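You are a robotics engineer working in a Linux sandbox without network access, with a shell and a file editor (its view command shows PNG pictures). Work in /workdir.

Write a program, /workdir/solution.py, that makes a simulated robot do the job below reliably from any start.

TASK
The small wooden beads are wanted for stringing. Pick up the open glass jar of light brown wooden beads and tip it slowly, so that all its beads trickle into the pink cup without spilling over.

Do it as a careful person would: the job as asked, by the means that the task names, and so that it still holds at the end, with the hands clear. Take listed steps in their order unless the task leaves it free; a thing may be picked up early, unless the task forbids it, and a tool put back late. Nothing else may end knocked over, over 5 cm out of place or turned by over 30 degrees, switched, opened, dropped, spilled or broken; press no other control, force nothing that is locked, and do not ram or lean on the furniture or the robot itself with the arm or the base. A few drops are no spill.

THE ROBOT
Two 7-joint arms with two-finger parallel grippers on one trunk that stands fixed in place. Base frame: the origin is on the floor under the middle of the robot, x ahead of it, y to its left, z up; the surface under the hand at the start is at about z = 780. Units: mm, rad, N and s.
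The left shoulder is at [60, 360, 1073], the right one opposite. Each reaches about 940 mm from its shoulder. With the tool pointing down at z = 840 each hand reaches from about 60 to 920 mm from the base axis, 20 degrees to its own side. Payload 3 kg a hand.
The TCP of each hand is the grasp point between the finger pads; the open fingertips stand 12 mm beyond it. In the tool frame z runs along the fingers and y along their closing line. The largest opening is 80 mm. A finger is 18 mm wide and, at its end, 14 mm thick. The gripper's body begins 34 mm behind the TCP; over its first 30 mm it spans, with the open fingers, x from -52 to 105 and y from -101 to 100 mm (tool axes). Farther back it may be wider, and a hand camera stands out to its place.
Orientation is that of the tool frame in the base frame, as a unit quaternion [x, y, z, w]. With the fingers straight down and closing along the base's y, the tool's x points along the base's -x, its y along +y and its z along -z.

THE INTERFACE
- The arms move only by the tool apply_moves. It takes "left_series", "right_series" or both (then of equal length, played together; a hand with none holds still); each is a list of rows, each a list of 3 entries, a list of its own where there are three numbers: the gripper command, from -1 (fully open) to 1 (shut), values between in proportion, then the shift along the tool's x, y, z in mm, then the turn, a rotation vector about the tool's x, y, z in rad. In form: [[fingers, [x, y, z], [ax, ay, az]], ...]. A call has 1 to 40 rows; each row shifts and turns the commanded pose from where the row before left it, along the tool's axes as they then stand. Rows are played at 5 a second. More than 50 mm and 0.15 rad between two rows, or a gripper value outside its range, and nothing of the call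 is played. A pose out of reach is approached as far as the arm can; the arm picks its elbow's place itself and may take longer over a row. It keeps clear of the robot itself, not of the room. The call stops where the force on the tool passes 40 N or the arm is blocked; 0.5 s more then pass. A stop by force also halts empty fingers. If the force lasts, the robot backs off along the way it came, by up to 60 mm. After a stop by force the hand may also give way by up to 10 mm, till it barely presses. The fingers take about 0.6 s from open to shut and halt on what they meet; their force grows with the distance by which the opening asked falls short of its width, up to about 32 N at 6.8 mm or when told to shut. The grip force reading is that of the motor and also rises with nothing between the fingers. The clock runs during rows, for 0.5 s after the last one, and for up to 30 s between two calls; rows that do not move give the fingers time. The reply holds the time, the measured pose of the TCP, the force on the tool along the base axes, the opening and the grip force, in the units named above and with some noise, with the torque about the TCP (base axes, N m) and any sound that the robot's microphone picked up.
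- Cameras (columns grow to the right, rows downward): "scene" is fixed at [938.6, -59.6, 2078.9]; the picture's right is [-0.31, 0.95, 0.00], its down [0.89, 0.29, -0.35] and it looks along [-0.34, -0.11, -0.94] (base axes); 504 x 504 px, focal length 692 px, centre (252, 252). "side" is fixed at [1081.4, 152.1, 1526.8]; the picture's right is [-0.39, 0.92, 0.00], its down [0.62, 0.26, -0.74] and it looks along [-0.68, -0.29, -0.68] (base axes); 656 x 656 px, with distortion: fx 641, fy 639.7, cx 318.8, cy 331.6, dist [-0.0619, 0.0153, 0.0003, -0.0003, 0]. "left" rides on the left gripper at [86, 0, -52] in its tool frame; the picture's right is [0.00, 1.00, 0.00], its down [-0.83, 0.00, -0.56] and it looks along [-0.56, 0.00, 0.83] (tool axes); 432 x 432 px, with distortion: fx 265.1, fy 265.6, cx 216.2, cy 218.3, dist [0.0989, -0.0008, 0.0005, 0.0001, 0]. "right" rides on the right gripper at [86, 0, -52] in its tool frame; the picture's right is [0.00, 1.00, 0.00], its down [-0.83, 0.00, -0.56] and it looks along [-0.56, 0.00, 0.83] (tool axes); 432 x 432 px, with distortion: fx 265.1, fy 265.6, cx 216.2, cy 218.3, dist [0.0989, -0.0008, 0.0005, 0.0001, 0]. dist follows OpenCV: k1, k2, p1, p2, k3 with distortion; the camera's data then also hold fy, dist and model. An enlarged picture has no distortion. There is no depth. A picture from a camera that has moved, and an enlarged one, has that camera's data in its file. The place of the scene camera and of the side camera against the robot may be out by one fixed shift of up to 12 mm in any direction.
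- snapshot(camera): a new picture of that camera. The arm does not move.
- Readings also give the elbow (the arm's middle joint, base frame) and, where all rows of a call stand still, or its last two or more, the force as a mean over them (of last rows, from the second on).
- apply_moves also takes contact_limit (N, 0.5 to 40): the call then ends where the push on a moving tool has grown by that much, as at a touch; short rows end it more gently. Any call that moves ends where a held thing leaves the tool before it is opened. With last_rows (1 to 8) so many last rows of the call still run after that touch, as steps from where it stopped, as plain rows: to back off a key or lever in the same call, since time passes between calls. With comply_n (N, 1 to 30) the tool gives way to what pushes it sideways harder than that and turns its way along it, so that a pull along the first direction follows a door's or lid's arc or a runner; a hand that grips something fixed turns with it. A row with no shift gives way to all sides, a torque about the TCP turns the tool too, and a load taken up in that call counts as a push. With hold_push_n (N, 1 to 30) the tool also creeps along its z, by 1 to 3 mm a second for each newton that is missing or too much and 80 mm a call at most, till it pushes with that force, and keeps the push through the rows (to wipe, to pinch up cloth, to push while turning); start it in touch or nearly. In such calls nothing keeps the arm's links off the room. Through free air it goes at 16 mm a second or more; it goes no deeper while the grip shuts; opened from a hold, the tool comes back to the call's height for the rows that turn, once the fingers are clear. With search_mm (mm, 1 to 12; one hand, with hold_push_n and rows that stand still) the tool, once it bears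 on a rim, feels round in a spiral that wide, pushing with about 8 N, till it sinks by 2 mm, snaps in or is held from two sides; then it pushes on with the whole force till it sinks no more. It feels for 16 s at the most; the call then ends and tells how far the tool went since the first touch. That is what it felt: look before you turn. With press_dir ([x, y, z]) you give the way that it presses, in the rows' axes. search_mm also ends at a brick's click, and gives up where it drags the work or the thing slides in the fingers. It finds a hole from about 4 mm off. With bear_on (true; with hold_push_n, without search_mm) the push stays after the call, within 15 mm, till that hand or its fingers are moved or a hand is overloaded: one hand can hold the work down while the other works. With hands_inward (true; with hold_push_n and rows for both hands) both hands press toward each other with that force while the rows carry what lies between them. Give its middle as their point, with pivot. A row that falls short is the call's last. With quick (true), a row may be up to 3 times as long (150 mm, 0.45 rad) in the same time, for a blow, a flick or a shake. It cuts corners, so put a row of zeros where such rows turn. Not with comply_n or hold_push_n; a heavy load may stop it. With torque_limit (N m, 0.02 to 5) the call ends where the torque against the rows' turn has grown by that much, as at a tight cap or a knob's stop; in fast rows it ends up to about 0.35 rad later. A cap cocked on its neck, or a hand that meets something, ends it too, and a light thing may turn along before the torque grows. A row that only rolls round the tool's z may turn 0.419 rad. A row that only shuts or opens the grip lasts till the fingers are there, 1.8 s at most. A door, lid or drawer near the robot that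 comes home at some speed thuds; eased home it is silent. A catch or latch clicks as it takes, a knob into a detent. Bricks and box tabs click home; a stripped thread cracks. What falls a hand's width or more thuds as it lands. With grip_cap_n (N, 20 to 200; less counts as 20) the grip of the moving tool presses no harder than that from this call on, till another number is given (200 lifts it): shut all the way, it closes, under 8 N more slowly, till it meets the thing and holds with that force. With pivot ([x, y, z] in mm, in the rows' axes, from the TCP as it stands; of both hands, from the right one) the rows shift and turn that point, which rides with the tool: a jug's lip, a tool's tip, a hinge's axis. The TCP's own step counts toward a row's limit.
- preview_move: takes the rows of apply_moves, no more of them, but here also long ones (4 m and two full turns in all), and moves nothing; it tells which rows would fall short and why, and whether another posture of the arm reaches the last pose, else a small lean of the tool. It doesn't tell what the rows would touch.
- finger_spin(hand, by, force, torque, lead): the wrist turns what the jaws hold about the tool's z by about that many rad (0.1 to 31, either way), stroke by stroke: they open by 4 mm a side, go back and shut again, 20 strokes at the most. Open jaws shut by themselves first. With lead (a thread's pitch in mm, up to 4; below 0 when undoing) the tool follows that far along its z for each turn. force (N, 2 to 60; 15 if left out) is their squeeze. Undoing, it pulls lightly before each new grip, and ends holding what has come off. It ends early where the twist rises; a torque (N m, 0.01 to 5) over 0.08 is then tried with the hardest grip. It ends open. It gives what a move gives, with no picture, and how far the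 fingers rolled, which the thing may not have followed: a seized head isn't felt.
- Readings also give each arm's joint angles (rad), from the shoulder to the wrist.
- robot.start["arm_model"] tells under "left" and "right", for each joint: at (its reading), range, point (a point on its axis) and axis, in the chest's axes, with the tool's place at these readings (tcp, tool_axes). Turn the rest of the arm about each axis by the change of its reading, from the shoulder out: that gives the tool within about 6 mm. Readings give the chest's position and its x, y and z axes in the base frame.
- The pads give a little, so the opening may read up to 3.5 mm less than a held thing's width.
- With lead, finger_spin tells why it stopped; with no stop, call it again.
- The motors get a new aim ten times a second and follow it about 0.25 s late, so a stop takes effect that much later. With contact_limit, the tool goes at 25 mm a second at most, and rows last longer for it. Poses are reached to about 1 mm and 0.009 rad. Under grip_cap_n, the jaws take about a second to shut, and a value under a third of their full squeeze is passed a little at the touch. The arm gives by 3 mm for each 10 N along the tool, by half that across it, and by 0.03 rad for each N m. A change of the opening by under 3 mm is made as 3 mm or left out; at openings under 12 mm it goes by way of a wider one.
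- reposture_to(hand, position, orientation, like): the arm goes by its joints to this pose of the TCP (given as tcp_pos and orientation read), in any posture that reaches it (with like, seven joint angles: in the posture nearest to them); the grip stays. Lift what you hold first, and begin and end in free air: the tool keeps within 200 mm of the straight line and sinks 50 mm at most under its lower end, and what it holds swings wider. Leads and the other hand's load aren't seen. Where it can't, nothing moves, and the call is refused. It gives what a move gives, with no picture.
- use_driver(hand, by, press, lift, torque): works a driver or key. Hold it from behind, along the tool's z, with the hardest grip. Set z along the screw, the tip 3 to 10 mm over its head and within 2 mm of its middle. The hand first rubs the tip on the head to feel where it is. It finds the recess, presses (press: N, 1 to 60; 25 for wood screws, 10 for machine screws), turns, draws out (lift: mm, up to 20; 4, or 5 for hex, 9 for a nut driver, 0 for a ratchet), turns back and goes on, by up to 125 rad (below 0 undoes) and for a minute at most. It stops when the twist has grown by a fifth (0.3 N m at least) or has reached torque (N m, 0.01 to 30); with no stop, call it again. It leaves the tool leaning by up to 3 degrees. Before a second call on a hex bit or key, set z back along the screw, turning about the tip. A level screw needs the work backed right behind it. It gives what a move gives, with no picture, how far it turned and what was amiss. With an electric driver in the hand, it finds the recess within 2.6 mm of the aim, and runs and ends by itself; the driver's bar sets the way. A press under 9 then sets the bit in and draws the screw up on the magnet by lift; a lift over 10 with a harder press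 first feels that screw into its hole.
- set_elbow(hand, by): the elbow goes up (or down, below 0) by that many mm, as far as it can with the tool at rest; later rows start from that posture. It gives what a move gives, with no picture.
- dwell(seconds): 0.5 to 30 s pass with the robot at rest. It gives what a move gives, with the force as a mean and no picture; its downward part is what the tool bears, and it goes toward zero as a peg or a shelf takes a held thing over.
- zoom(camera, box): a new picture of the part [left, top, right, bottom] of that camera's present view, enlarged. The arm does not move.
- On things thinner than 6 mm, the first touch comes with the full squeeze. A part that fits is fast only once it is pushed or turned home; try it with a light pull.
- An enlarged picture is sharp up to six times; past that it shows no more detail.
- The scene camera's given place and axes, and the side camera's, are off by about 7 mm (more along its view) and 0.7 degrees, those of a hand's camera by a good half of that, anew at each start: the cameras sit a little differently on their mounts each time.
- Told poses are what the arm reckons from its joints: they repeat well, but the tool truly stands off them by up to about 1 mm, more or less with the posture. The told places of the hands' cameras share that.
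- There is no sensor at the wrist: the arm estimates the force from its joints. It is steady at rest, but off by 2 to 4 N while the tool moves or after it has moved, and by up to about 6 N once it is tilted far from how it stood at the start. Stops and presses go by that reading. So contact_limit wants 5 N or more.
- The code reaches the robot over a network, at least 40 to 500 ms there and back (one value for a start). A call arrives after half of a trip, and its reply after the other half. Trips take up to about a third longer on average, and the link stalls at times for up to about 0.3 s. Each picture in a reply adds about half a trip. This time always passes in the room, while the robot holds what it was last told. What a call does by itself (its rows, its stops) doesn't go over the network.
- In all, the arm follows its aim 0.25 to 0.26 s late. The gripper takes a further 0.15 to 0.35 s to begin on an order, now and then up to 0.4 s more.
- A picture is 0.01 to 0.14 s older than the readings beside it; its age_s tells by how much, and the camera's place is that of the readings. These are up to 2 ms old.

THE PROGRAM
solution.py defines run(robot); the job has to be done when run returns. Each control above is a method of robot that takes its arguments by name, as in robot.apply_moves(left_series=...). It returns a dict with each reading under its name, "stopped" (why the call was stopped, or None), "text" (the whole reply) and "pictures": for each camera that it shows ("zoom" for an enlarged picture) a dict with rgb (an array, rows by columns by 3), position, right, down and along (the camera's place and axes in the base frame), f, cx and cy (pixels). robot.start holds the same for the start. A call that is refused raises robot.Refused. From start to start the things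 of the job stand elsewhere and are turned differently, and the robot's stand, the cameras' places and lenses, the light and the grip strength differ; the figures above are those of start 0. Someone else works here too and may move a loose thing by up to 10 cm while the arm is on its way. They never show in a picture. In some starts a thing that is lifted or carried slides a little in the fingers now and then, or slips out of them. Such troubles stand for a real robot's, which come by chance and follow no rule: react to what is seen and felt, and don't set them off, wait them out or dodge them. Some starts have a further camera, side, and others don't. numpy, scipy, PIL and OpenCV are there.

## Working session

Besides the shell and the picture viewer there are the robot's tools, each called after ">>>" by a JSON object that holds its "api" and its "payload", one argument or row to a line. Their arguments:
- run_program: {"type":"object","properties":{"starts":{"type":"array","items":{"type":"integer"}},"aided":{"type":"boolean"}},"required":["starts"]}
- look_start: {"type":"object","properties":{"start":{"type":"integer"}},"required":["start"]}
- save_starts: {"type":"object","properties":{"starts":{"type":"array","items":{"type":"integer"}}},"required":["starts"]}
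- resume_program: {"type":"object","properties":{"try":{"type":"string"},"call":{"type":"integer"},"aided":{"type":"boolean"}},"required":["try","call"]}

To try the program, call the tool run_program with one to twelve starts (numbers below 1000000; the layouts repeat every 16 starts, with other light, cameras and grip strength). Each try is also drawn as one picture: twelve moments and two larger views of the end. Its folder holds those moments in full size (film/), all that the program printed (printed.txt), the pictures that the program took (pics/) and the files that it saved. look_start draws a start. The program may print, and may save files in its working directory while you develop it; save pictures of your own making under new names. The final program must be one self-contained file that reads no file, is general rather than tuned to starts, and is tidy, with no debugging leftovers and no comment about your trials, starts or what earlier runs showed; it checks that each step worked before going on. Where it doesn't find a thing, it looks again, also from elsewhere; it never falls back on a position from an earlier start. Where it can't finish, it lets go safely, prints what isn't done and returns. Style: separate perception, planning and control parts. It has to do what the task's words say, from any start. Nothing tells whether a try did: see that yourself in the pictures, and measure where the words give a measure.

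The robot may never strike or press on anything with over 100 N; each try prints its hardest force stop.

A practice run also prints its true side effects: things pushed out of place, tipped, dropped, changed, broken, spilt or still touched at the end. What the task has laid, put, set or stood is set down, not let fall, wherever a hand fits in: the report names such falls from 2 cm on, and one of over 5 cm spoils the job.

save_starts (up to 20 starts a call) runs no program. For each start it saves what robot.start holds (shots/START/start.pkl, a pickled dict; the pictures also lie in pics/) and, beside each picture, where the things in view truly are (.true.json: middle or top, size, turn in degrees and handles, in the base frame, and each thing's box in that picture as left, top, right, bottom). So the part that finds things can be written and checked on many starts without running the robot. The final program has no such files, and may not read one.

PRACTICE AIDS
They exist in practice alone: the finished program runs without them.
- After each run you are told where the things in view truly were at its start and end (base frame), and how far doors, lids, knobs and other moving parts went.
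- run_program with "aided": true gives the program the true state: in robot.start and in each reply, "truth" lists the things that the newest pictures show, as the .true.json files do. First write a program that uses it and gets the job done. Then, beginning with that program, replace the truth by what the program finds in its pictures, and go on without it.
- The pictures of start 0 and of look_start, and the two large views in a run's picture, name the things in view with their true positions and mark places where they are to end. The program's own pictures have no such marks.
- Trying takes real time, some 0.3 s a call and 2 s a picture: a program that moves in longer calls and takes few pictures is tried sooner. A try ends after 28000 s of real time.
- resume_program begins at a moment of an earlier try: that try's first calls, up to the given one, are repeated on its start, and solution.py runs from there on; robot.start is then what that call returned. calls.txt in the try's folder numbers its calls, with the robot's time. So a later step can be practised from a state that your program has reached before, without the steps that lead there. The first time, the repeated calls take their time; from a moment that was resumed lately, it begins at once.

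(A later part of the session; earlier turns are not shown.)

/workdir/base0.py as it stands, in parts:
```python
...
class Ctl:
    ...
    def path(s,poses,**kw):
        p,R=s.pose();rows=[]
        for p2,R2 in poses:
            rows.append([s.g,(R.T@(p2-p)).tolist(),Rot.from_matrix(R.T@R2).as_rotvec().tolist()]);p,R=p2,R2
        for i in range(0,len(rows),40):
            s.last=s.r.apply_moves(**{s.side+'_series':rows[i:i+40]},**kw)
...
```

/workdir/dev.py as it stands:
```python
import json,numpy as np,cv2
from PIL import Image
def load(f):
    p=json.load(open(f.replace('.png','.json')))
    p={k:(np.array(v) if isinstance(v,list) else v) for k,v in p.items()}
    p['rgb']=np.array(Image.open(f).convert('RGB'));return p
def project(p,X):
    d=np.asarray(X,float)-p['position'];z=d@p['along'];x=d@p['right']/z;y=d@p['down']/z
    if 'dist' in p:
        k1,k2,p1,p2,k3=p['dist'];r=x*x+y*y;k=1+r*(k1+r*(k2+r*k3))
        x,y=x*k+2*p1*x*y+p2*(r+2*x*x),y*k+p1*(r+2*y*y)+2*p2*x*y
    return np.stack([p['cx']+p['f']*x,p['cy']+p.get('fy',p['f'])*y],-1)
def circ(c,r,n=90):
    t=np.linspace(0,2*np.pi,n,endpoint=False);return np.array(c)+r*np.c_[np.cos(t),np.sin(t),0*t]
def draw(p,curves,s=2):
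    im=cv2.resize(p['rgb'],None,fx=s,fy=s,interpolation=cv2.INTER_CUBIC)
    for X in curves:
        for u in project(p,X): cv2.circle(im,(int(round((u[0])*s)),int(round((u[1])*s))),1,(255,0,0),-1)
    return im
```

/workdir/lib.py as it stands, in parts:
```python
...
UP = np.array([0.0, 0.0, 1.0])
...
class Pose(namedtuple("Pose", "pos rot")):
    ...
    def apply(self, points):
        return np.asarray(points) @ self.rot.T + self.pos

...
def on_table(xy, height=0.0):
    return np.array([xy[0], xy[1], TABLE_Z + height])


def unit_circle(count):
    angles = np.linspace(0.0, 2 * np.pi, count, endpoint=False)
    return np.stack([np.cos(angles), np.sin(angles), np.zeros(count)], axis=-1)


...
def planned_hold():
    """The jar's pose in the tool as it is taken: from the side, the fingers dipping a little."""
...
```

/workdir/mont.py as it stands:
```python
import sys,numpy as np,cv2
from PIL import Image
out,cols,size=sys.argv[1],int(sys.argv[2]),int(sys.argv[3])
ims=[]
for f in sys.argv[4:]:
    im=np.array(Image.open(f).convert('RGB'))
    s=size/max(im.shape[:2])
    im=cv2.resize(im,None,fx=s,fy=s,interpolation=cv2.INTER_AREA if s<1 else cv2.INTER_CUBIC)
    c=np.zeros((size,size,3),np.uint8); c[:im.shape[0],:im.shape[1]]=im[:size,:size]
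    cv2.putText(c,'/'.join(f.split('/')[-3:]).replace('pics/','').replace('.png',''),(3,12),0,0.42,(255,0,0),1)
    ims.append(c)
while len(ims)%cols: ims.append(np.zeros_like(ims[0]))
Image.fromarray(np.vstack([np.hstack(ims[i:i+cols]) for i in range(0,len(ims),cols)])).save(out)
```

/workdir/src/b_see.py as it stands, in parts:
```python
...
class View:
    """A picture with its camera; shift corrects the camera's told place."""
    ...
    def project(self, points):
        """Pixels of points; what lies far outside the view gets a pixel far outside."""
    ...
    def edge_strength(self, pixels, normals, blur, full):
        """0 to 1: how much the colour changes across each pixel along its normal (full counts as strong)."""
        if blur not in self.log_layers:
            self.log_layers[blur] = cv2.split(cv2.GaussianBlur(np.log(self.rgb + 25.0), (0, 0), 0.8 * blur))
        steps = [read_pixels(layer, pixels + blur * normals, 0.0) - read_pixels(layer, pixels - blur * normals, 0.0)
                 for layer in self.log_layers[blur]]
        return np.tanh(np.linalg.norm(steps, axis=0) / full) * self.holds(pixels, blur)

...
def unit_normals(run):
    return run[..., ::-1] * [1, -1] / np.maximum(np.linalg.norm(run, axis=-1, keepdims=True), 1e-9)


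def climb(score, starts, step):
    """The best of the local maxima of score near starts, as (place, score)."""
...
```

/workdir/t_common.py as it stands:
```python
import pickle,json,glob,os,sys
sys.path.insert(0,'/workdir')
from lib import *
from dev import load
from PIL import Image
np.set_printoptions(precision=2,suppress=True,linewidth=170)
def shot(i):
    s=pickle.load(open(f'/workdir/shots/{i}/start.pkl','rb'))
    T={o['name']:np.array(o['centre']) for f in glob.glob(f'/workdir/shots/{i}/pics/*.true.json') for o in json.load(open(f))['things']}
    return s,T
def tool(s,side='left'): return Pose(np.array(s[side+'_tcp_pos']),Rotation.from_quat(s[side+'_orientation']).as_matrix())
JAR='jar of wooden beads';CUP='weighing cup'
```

```bash
cd /workdir && grep -v '!! moved' runs/006_start1/printed.txt | cut -c1-220 | head -40; grep -v '!! moved' runs/006_start2/printed.txt | cut -c1-220 | head -80; ls runs/006_start2 runs/006_start2/pics
```

```text
   [0] measure_camera_shift: [-8.1 -2.7 12.7] score 0.78 (1.8s)
   [0] measure_camera_shift: [-4.  -2.4  1.6] score 0.88 (1.3s)
#1 apply_moves t=6.6 stop=None L=[622.8, 247.3, 1139.7] F=[0.3, 0.3, -1.1] w=80.0 g=0.1 q=[0.113, 0.04, 0.086, 1.843, -0.005, 1.258, 0.201] 
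   [2] measure_camera_shift: [-4.  -3.4  1.8] score 0.72 (0.9s)
   [5] find_cup: [ 665.  -104.9] share 0.96 err [-1.   0.1] (0.1s)
   [7] find_standing_jar: reach 55.0 [794.4 178.4] score 0.70 err [12.4  0.4] (0.2s)
   plan grasp: [np.float64(5.07), np.float64(-1.03), array([-0.1,  0.2, -0.1,  2.1,  1.6,  1.2,  0.9]), np.float64(31.14), np.float64(0.87)] (0.6s)
#8 reposture_to t=13.3 stop=None L=[688.3, 355.2, 1072.5] F=[1.3, 1.0, -0.9] w=80.0 g=0.0 q=[-0.176, 0.199, -0.075, 2.082, 1.564, 1.189, 0.902] 
   [9] measure_camera_shift: [-8.1 -2.2 12.7] score 0.65 (0.7s)
   [9] find_standing_jar: reach 40.0 [780.  181.1] score 0.83 err [-2.   3.1] (0.0s)
   [10] find_cup: [ 664.7 -105.1] share 0.96 err [-1.3 -0.1] (0.1s)
#11 apply_moves t=16.2 stop=None L=[694.4, 322.5, 941.1] F=[1.2, 2.4, -0.3] w=80.0 g=0.1 q=[-0.157, 0.443, -0.028, 2.068, 1.714, 1.161, 0.651] 
   [12] measure_camera_shift: [-8.5 -2.3 12.6] score 0.66 (0.9s)
   [12] find_standing_jar: reach 40.0 [780.2 181.1] score 0.87 err [-1.8  3.1] (0.1s)
   [13] find_cup: [ 664.9 -105. ] share 0.96 err [-1.1 -0. ] (0.1s)
#14 apply_moves t=18.9 stop=None L=[717.1, 284.7, 867.1] F=[2.4, 3.1, -0.3] w=80.0 g=0.0 q=[-0.093, 0.644, -0.016, 1.946, 1.815, 1.131, 0.557] 
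   [15] find_standing_jar: reach 40.0 [779.8 181.7] score 0.87 err [-2.2  3.7] (0.1s)
   [16] find_cup: [ 664.8 -104.9] share 0.96 err [-1.2  0.1] (0.1s)
#17 apply_moves t=20.5 stop=None L=[745.4, 240.4, 841.7] F=[1.8, 2.0, 1.3] w=80.0 g=0.1 q=[-0.042, 0.754, 0.024, 1.819, 1.871, 1.063, 0.555] 
   [18] find_standing_jar: reach 40.0 [780.8 180.1] score 0.79 err [-1.2  2.1] (0.1s)
   [19] find_cup: [ 664.8 -104.9] share 0.96 err [-1.2  0.1] (0.1s)
#20 apply_moves t=24.1 stop=None L=[777.4, 184.8, 842.4] F=[2.5, 2.6, -1.4] w=80.0 g=0.1 q=[0.028, 0.827, 0.065, 1.679, 1.911, 0.96, 0.597] 
   [21] find_standing_jar: reach 40.0 [781.9 178.7] score 0.53 err [-0.1  0.7] (0.1s)
#22 apply_moves t=26.1 stop=None L=[777.4, 185.2, 842.4] F=[2.3, 2.2, -1.2] w=71.2 g=24.0 q=[0.028, 0.827, 0.063, 1.679, 1.913, 0.96, 0.597] 
   [23] measure_hold: score 0.39 slide [-0.8  0.   1.9] pivot -0.4 tilt 0.6 true tilt 0 err(tool) [-1.1  0.2 -0.8] (0.0s)
#24 apply_moves t=27.9 stop=stopped in row 4 (left hand): the held thing left the tool; the commanded pose is now the measured one L=[778.2, 185.4, 881.8] F=[2.2, 2.4, 0.2] w=61.0 g=0.1 q=[0.026, 0.744, 0.068, 1.719, 1.8
Traceback (most recent call last):
  File "solution.py", line 1021, in run
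    _run(_Spy(robot))
    ~~~~^^^^^^^^^^^^^
  File "solution.py", line 932, in run
    job.take_jar()
    ~~~~~~~~~~~~^^
  File "solution.py", line 847, in take_jar
    if self.approach() and self.grip():
                           ~~~~~~~~~^^
  File "solution.py", line 876, in grip
    self.go([self.hand.tool.shifted(UP * CARRY_HEIGHT)], "the jar could not be lifted", step=10.0)
    ~~~~~~~^^^^^^^^^^^^^^^^^^^^^^^^^^^^^^^^^^^^^^^^^^^^^^^^^^^^^^^^^^^^^^^^^^^^^^^^^^^^^^^^^^^^^^^
  File "solution.py", line 842, in go
   [0] measure_camera_shift: [-2.2  2.   0.4] score 0.84 (1.7s)
#1 apply_moves t=5.7 stop=None L=[517.2, 314.6, 1161.7] F=[1.5, 3.4, -1.0] w=79.9 g=0.1 q=[0.031, -0.318, 0.059, 2.175, 0.019, 1.285, 0.084] 
   [2] measure_camera_shift: [-1.4  0.1  3. ] score 0.61 (1.1s)
   [5] find_cup: [503.1 -97.7] share 0.96 err [-2.9  3.3] (0.2s)
   [7] find_standing_jar: reach 55.0 [773.5 218.9] score 0.62 err [-2.5  4.9] (0.2s)
   plan grasp: [np.float64(5.07), np.float64(-0.89), array([-0.2,  0.1, -0.1,  2.3,  1.6,  1.1,  0.8]), np.float64(32.05), np.float64(0.76)] (0.5s)
#8 reposture_to t=13.6 stop=None L=[644.6, 379.4, 1072.5] F=[-1.3, 1.6, -2.7] w=79.9 g=0.0 q=[-0.093, 0.052, -0.197, 2.274, 1.644, 1.121, 0.857] 
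   [9] measure_camera_shift: [-2.6  2.3  0.4] score 0.81 (1.3s)
   [9] find_standing_jar: reach 40.0 [775.2 215.2] score 0.76 err [-0.8  1.2] (0.1s)
   [10] find_cup: [503.1 -97.9] share 0.96 err [-2.9  3.1] (0.1s)
#11 apply_moves t=17.4 stop=None L=[671.1, 344.5, 941.7] F=[-2.3, 0.7, -2.3] w=79.9 g=0.0 q=[-0.145, 0.358, -0.061, 2.199, 1.84, 1.108, 0.592] 
   [12] measure_camera_shift: [-2.3  2.5  0.5] score 0.79 (1.0s)
   [12] find_standing_jar: reach 40.0 [774.3 215.9] score 0.84 err [-1.7  1.9] (0.0s)
   [13] find_cup: [503.2 -98.3] share 0.96 err [-2.8  2.7] (0.1s)
#14 apply_moves t=20.6 stop=None L=[698.6, 310.4, 866.8] F=[-0.3, 1.0, -3.0] w=79.9 g=0.1 q=[-0.113, 0.576, -0.017, 2.065, 1.944, 1.089, 0.485] 
   [15] find_standing_jar: reach 40.0 [773.2 217.1] score 0.90 err [-2.8  3.1] (0.1s)
   [16] find_cup: [503.5 -98.2] share 0.96 err [-2.5  2.8] (0.1s)
#17 apply_moves t=22.6 stop=None L=[730.9, 270.5, 842.0] F=[-1.6, 0.8, -2.0] w=79.9 g=0.1 q=[-0.065, 0.691, 0.019, 1.93, 2.005, 1.028, 0.48] 
   [18] find_standing_jar: reach 40.0 [774.1 216.3] score 0.85 err [-1.9  2.3] (0.1s)
   [19] find_cup: [503.3 -98. ] share 0.96 err [-2.7  3. ] (0.1s)
#20 apply_moves t=26.6 stop=None L=[769.2, 220.8, 842.4] F=[-2.5, 2.1, -2.1] w=79.9 g=0.1 q=[-0.002, 0.773, 0.056, 1.773, 2.033, 0.937, 0.525] 
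   [21] find_standing_jar: reach 40.0 [775.4 215.2] score 0.77 err [-0.6  1.2] (0.1s)
#22 apply_moves t=28.9 stop=None L=[769.8, 221.2, 842.8] F=[-2.5, 1.7, -1.7] w=71.3 g=26.1 q=[-0.002, 0.775, 0.056, 1.772, 2.035, 0.937, 0.52] 
   [23] measure_hold: score 0.50 slide [-3.   0.   2.4] pivot 3.0 tilt 3.0 true tilt 0 err(tool) [-2.5 -0.5 -0.1] (0.1s)
#24 apply_moves t=30.8 stop=None L=[768.9, 220.8, 882.8] F=[-1.1, 1.2, -4.2] w=71.3 g=26.5 q=[0.019, 0.684, 0.037, 1.817, 2.019, 0.925, 0.572] 
   [25] measure_hold: score 0.51 slide [-2.3  0.   1.7] pivot 1.6 tilt 1.6 true tilt 0 err(tool) [-2.1 -1.  -1.3] (0.1s)
   [26] find_cup: [503.2 -98. ] share 0.96 err [-2.8  3. ] (0.1s)
   plan pour: [np.float64(4.95), array([-1.7, -0.6, -1.8,  0. ]), np.float64(22.81), np.float64(0.51)] (3.3s)
#27 apply_moves t=39.2 stop=None L=[574.1, -11.4, 885.3] F=[-0.8, 2.0, -3.8] w=71.3 g=26.4 q=[0.202, 0.59, 0.188, 1.99, 1.573, 1.107, 0.592] 
   [28] measure_hold: score 0.55 slide [-1.4  0.   2.7] pivot 1.0 tilt 0.3 true tilt 1 err(tool) [-1.  -0.2 -0.3] (0.0s)
   [28] find_cup: [ 505. -102.] share 0.67 err [-1. -1.] (0.2s)
#29 apply_moves t=43.6 stop=None L=[568.6, -20.2, 900.0] F=[-0.9, 1.2, -2.7] w=71.3 g=26.2 q=[0.387, 0.424, 0.169, 2.07, 1.484, 0.632, 0.525] 
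   [30] measure_hold: score 0.66 slide [-1.2  0.   1.6] pivot -1.4 tilt 31.8 true tilt 30 err(tool) [-1.9  0.3 -1.4] (0.1s)
   [30] find_cup: [ 505.6 -100.9] share 1.00 err [-0.4  0.1] (0.3s)
#31 apply_moves t=47.5 stop=None L=[573.8, -56.5, 908.2] F=[-0.5, 2.3, -3.4] w=69.8 g=22.7 q=[0.511, 0.456, 0.126, 1.977, 1.101, 0.541, 0.492] 
   [32] measure_hold: score 0.51 slide [-0.4  0.   1.1] pivot -1.9 tilt 52.6 true tilt 51 err(tool) [-0.9 -0.8 -4.3] (0.1s)
   [32] find_cup: [ 505.9 -100.5] share 0.83 err [-0.1  0.5] (0.2s)
#33 apply_moves t=50.6 stop=None L=[566.0, -78.4, 911.6] F=[0.4, 2.5, -3.0] w=69.8 g=23.0 q=[0.606, 0.456, 0.098, 1.977, 0.977, 0.435, 0.314] 
   [34] measure_hold: score 0.53 slide [-0.9  0.   2.3] pivot -1.3 tilt 67.4 true tilt 66 err(tool) [-2.  -0.2 -2.7] (0.1s)
   [34] find_cup: [ 505.8 -100.5] share 0.75 err [-0.2  0.5] (0.2s)
#35 apply_moves t=55.1 stop=None L=[558.7, -90.6, 912.6] F=[-0.5, 2.3, -2.9] w=69.8 g=22.4 q=[0.614, 0.454, 0.148, 2.004, 0.963, 0.297, 0.087] 
   [36] measure_hold: score 0.52 slide [-0.3  0.   3.5] pivot 1.5 tilt 77.6 true tilt 78 err(tool) [-0.7  0.1 -1.4] (0.1s)
   [36] find_cup: [ 505.4 -100.6] share 0.62 err [-0.6  0.4] (0.1s)
#37 apply_moves t=59.5 stop=None L=[550.5, -99.7, 913.0] F=[-1.8, 1.7, -4.1] w=69.8 g=21.7 q=[0.482, 0.483, 0.374, 2.016, 1.173, 0.065, -0.391] 
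   [38] measure_hold: score 0.47 slide [-0.5  0.   3.4] pivot 1.4 tilt 92.2 true tilt 93 err(tool) [-0.4 -0.4 -2.3] (0.1s)
   [38] find_cup: [ 505.  -100.3] share 0.50 err [-1.   0.7] (0.1s)
#39 apply_moves t=63.9 stop=None L=[542.6, -103.9, 913.3] F=[-0.9, 3.3, -5.0] w=69.8 g=22.5 q=[0.291, 0.55, 0.606, 1.918, 1.782, 0.002, -1.316] 
   [40] measure_hold: score 0.48 slide [-2.5  0.   3.8] pivot 2.8 tilt 102.6 true tilt 105 err(tool) [-1.9  0.5 -1.8] (0.1s)
   [40] find_cup: [ 505.7 -100.9] share 0.58 err [-0.3  0.1] (0.2s)
#41 apply_moves t=68.2 stop=None L=[532.0, -107.6, 916.3] F=[-0.6, 2.1, -4.2] w=69.5 g=21.1 q=[0.452, 0.464, 0.36, 1.969, 2.236, 0.274, -1.93] 
   [42] measure_hold: score 0.53 slide [-1.4  0.   6. ] pivot 8.2 tilt 112.0 true tilt 118 err(tool) [-1.   0.3  2.5] (0.0s)
   [42] find_cup: [ 506.4 -100.7] share 0.62 err [0.4 0.3] (0.1s)
#43 apply_moves t=72.5 stop=None L=[521.9, -103.8, 918.6] F=[-1.1, 0.8, -2.9] w=69.5 g=21.3 q=[0.461, 0.419, 0.269, 2.103, 2.365, 0.628, -2.272] 
   [44] measure_hold: score 0.53 slide [-2.7  0.   8.5] pivot 10.1 tilt 126.1 true tilt 133 err(tool) [-1.8 -0.3  3.4] (0.1s)
   [44] find_cup: [ 507.7 -103.6] share 0.62 err [ 1.7 -2.6] (0.1s)
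#45 apply_moves t=77.1 stop=None L=[514.2, -98.9, 918.9] F=[-2.2, 1.9, -2.5] w=69.5 g=21.8 q=[0.4, 0.456, 0.239, 2.173, 2.257, 0.981, -2.431] 
   [46] measure_hold: score 0.57 slide [-2.6  0.   9.4] pivot 11.5 tilt 139.0 true tilt 147 err(tool) [-1.1 -0.2  4.4] (0.1s)
   [46] find_cup: None (0.1s)
   [47] find_cup: [502.3 -98.8] share 0.79 err [-3.7  2.2] (0.2s)
#48 apply_moves t=82.0 stop=None L=[502.5, -87.0, 917.0] F=[-1.6, 2.6, -2.9] w=69.5 g=21.4 q=[0.333, 0.543, 0.209, 2.173, 2.079, 1.302, -2.548] 
#49 dwell t=84.2 stop=None L=[502.4, -87.1, 917.0] F=[-1.7, 2.6, -2.9] w=69.5 g=21.9 q=[0.333, 0.543, 0.209, 2.173, 2.08, 1.302, -2.548] 
   [50] measure_hold: score 0.31 slide [-3.4  0.   9.9] pivot 12.0 tilt 151.5 true tilt 160 err(tool) [-1.6  0.1  4.6] (0.0s)
   [50] beads_left: 0 (0.0s)
#51 apply_moves t=89.9 stop=None L=[551.1, -83.4, 919.0] F=[-0.7, 1.9, -1.7] w=69.5 g=22.1 q=[0.281, 0.689, 0.63, 1.581, 2.525, -0.41, -1.587] 
#52 apply_moves t=91.8 stop=None L=[562.4, -62.0, 919.6] F=[-1.7, 1.8, -2.0] w=69.5 g=21.3 q=[0.213, 0.782, 0.618, 1.414, 2.864, -0.574, -1.634] 
Traceback (most recent call last):
  File "solution.py", line 1021, in run
    _run(_Spy(robot))
    ~~~~^^^^^^^^^^^^^
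  File "solution.py", line 935, in run
    job.stand_back()
    ~~~~~~~~~~~~~~^^
  File "solution.py", line 916, in stand_back
    self.tilt_to(0.0, 3.5)
    ~~~~~~~~~~~~^^^^^^^^^^
  File "solution.py", line 903, in tilt_to
    self.go([self.pour_pose(tilt) for tilt in tilts], "the jar could not be tipped", swing=0.12)
    ~~~~~~~^^^^^^^^^^^^^^^^^^^^^^^^^^^^^^^^^^^^^^^^^^^^^^^^^^^^^^^^^^^^^^^^^^^^^^^^^^^^^^^^^^^^^
  File "solution.py", line 843, in go
runs/006_start2:
calls.txt
film
film.png
log.json
pics
printed.txt
solution.py

runs/006_start2/pics:
000_left.json
000_left.png
000_right.json
000_right.png
000_scene.json
000_scene.png
000_side.json
000_side.png
003_right.json
003_right.png
004_scene.json
004_scene.png
005_side.json
005_side.png
006_right.json
006_right.png
007_scene.json
007_scene.png
008_zoom.json
008_zoom.png
011_left.json
011_left.png
012_right.json
012_right.png
014_left.json
014_left.png
015_right.json
015_right.png
018_left.json
018_left.png
019_right.json
019_right.png
021_left.json
021_left.png
022_right.json
022_right.png
025_left.json
025_left.png
027_left.json
027_left.png
029_left.json
029_left.png
030_right.json
030_right.png
033_left.json
033_left.png
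035_left.json
035_left.png
038_left.json
038_left.png
040_left.json
040_left.png
043_left.json
043_left.png
045_left.json
045_left.png
048_left.json
048_left.png
050_left.json
050_left.png
053_left.json
053_left.png
055_left.json
055_left.png
056_right.json
056_right.png
061_left.json
061_left.png
```

View /workdir/runs/006_start2/film.png

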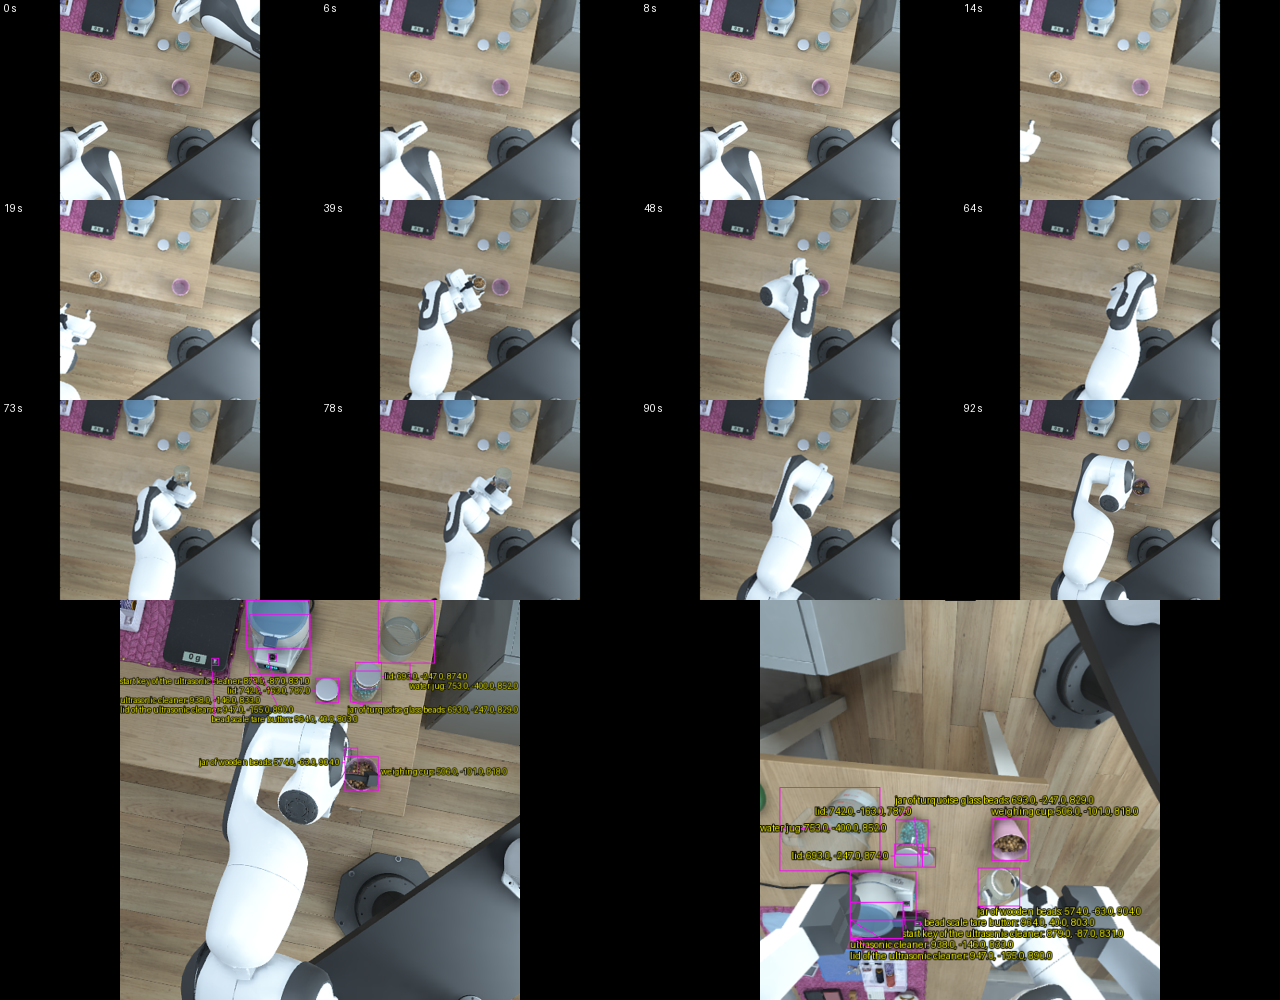

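```bash
cd /workdir && python mont.py view/m1.png 4 432 runs/006_start1/pics/0{11,14,18,21,25,27}_left.png runs/006_start1/film/1*.png runs/006_start2/pics/0{25,27,35,43,48,50,53,61}_left.png; cat runs/006_start1/calls.txt | cut -c1-150 | tail -8; python -c "
import json;L=json.load(open('runs/006_start2/log.json'));print([ (l['n'],l['camera']) for l in L]);print([o for o in L[10]['truth'] if 'jar of w' in o['name']])
import pickle;s=pickle.load(open('shots/2/start.pkl','rb'));print(s['arm_model']['left']['range'])"
```

```text
17 20.5 s apply_moves
18 20.6 s snapshot
19 20.8 s snapshot
20 24.1 s apply_moves
21 24.2 s snapshot
22 26.1 s apply_moves
23 26.2 s snapshot
24 27.9 s apply_moves
[(2, 'right'), (3, 'scene'), (4, 'side'), (5, 'right'), (6, 'scene'), (7, 'scene'), (9, 'left'), (10, 'right'), (12, 'left'), (13, 'right'), (15, 'left'), (16, 'right'), (18, 'left'), (19, 'right'), (21, 'left'), (23, 'left'), (25, 'left'), (26, 'right'), (28, 'left'), (30, 'left'), (32, 'left'), (34, 'left'), (36, 'left'), (38, 'left'), (40, 'left'), (42, 'left'), (44, 'left'), (46, 'left'), (47, 'right'), (50, 'left')]
[{'name': 'jar of wooden beads', 'centre': [776.0, 214.0, 829.0], 'size': [72.0, 72.0, 98.0], 'yaw': -46.0, 'tilt': 0, 'foot_top_z': [780.0, 878.0]}]
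[[-2.86234, 2.86234], [-1.72788, 1.72788], [-2.86234, 2.86234], [0.10472, 3.03687], [-2.86234, 2.86234], [-0.57596, 3.12414], [-3.64774, 2.07694]]
```

View /workdir/view/m1.png

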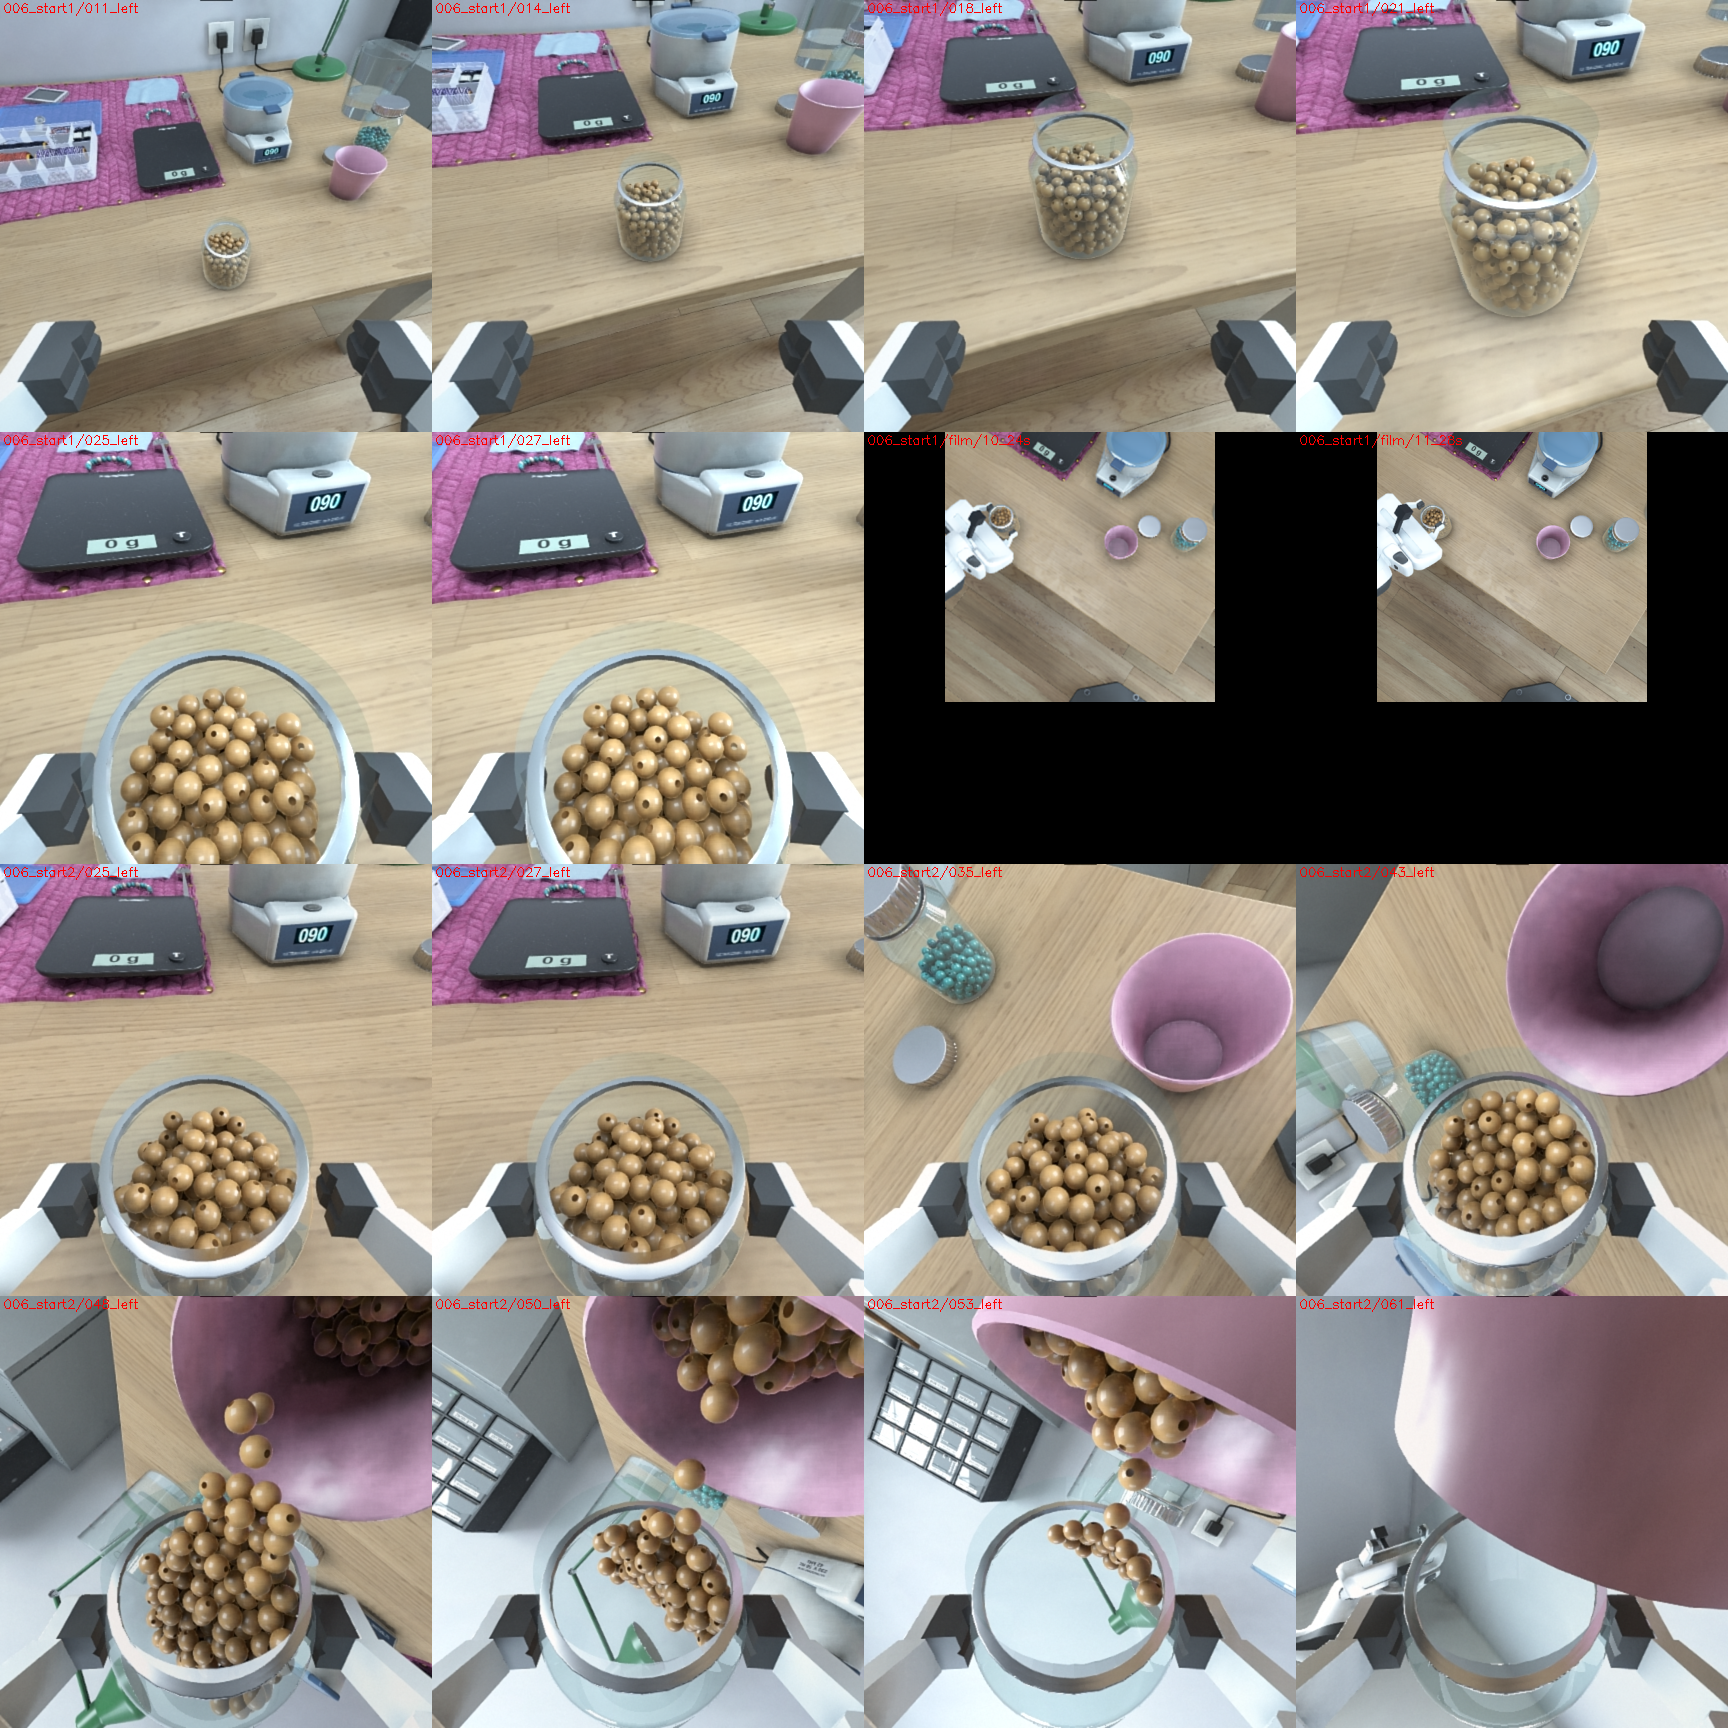

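```bash
cd /workdir && cat > t_log.py <<'EOF'
from t_common import *
import re
def log(run):
    """list of (n, camera, View(with shift), tool, entry)"""
    d=glob.glob(f'/workdir/runs/{run}*')[0]
    L=json.load(open(d+'/log.json'));files=sorted(f for f in glob.glob(d+'/pics/*.png') if not os.path.basename(f).startswith('000'))
    assert len(L)==len(files),(len(L),len(files))
    sh=[np.array([float(x) for x in m.split()]) for m in re.findall(r'measure_camera_shift: \[(.*?)\]',open(d+'/printed.txt').read())]
    shift={'left':np.median([sh[0]]+sh[3:],axis=0),'right':np.median(sh[1:3],axis=0)}
    out=[]
    for l,f in zip(L,files):
        c=l['camera'];t=tool(l,c) if c in shift else None
        v=View(load(f),t.rot@shift[c]) if t else View(load(f))
        T={o['name']:o for o in (l['truth'] or [])}
        out.append(dict(n=l['n'],cam=c,view=v,tool=t,file=f,T=T,raw=l,kind=l['name']))
    return out
def overlay(v,curves,s=3,box=None,cols=None):
    im=cv2.resize(v.rgb.astype(np.uint8),None,fx=s,fy=s,interpolation=cv2.INTER_CUBIC)
    for k,X in enumerate(curves):
        for u in (v.project(X)+0.5)*s-0.5: cv2.circle(im,(int(round(u[0])),int(round(u[1]))),1,[(255,0,0),(0,160,0),(0,0,255),(255,0,255)][k%4],-1)
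    if box: im=im[box[1]*s:box[3]*s,box[0]*s:box[2]*s]
    return im
EOF
cat > /tmp/r1.py <<'EOF'
import sys; sys.path.insert(0,"/workdir")
from t_log import *
L={e['n']:e for e in log('006_start2')}
ims=[]
for n in (23,46):
    e=L[n]; jar=e['tool']@planned_hold()
    C=[jar.apply(unit_circle(72)*r+UP*h) for r,h in [(29.5,87),(29.5,83),(27,87),(27,83)]]
    ims.append(overlay(e['view'],C if n==23 else [],3,(70,170,360,432)))
Image.fromarray(np.hstack(ims)).save('view/m1.png')
EOF
python /tmp/r1.py
```

```text
(no output)
```

View /workdir/view/m1.png

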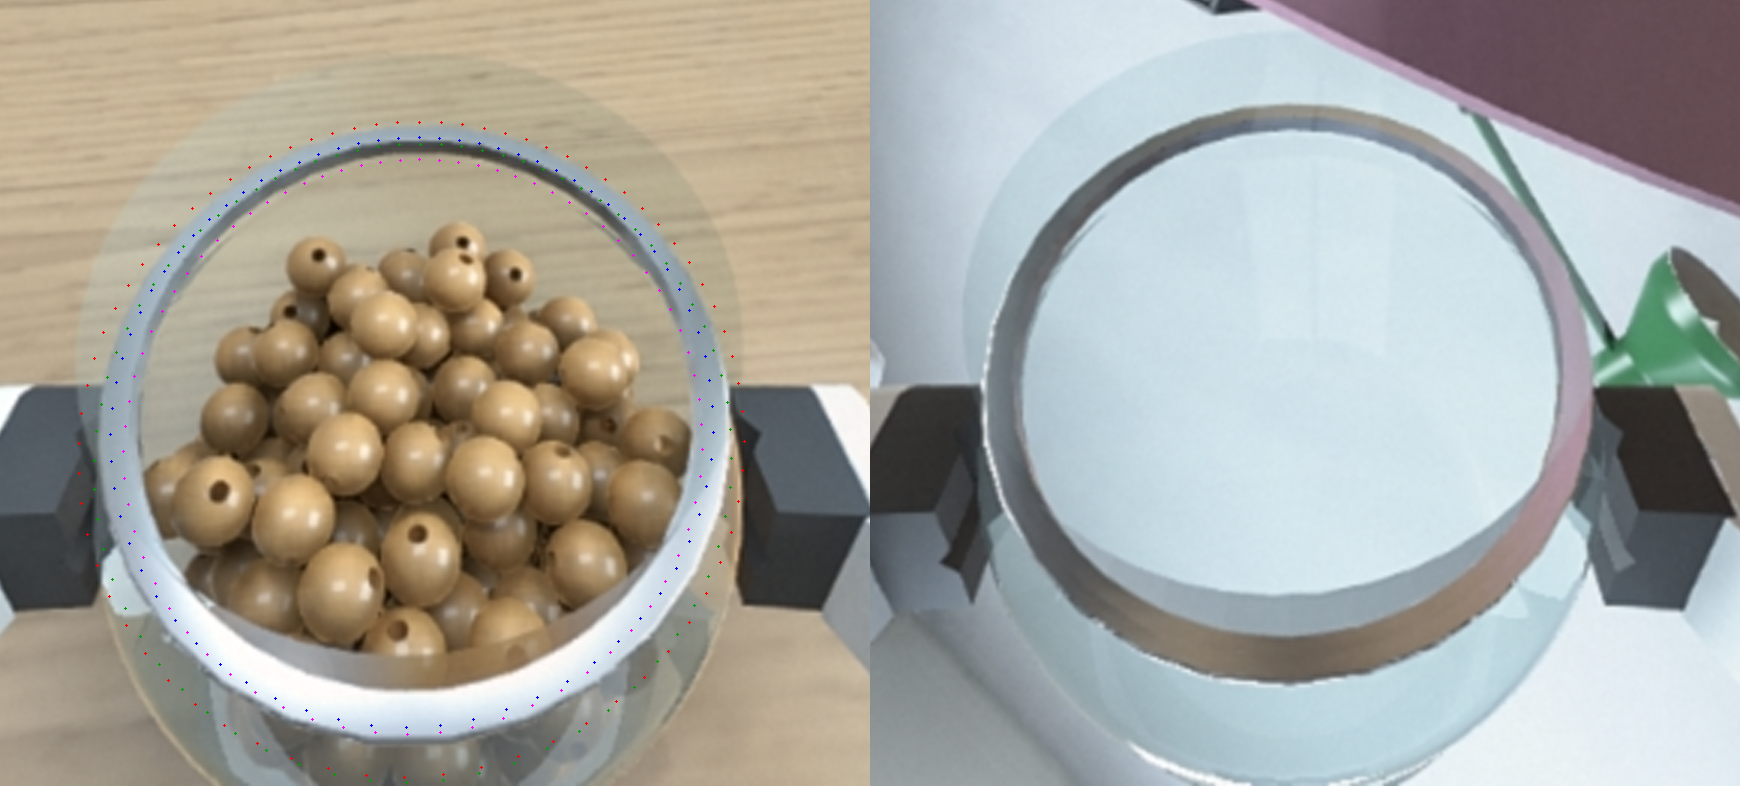

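```bash
cd /workdir && cat > /tmp/r2.py <<'EOF'
import sys; sys.path.insert(0,"/workdir")
from t_log import *
U=unit_circle(120)
def sc(v,c,r,blur):
    px=v.project(c+U*r);n=unit_normals(np.roll(px,-1,0)-np.roll(px,1,0))
    return v.edge_strength(px,n,blur,0.5).mean()
ims=[]
for run in ('006_start1','006_start2'):
    L={e['n']:e for e in log(run)}
    t=np.array(L[15]['T'][JAR]['centre'])
    V=[L[n]['view'] for n in (12,15,18,21)]
    def f(p,blur=1.0): return sum(sc(v,on_table(p[:2],p[2]),p[3],blur)+sc(v,on_table(p[:2],p[4]),p[5],blur) for v in V)/8
    st=[np.array([t[0]+dx,t[1]+dy,z,r,z,r-2.6]) for dx in(-1,0,1) for dy in (-1,0,1) for z in (84,85,86,87,88,89) for r in (26,27,27.5,28,29)]
    st.sort(key=lambda p:-f(p,1.5))
    p,s=climb(f,st[:8],0.5);print(run,p[:2]-t[:2],p[2:],s,[round(sc(v,on_table(p[:2],p[2]),p[3],1),2) for v in V],[round(sc(v,on_table(p[:2],p[4]),p[5],1),2) for v in V])
    g=lambda q:sum(sc(v,on_table(p[:2],q[0]),q[1],1.5) for v in V[2:])
    print('lip',climb(g,[np.array([98.,r]) for r in (26,27,28)],0.5))
    for n in (18,21): ims.append(overlay(L[n]['view'],[on_table(p[:2],p[2])+U*p[3],on_table(p[:2],p[4])+U*p[5],on_table(p[:2],98)+U*27.5],2))
Image.fromarray(np.vstack([np.hstack(ims[:2]),np.hstack(ims[2:])])).save('view/m1.png')
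EOF
python /tmp/r2.py
```

```text
006_start1 [ 0.7  -0.96] [82.54 27.68 81.06 26.44] 0.5308411717414856 [np.float32(0.64), np.float32(0.59), np.float32(0.62), np.float32(0.45)] [np.float32(0.57), np.float32(0.53), np.float32(0.55), np.float32(0.3)]
lip (array([97.05, 28.19]), 0.39306187629699707)
006_start2 [-0.19  0.42] [83.82 27.25 83.86 27.24] 0.5945696830749512 [np.float32(0.54), np.float32(0.59), np.float32(0.63), np.float32(0.63)] [np.float32(0.54), np.float32(0.59), np.float32(0.62), np.float32(0.63)]
lip (array([98.03, 27.39]), 0.5544314980506897)
```

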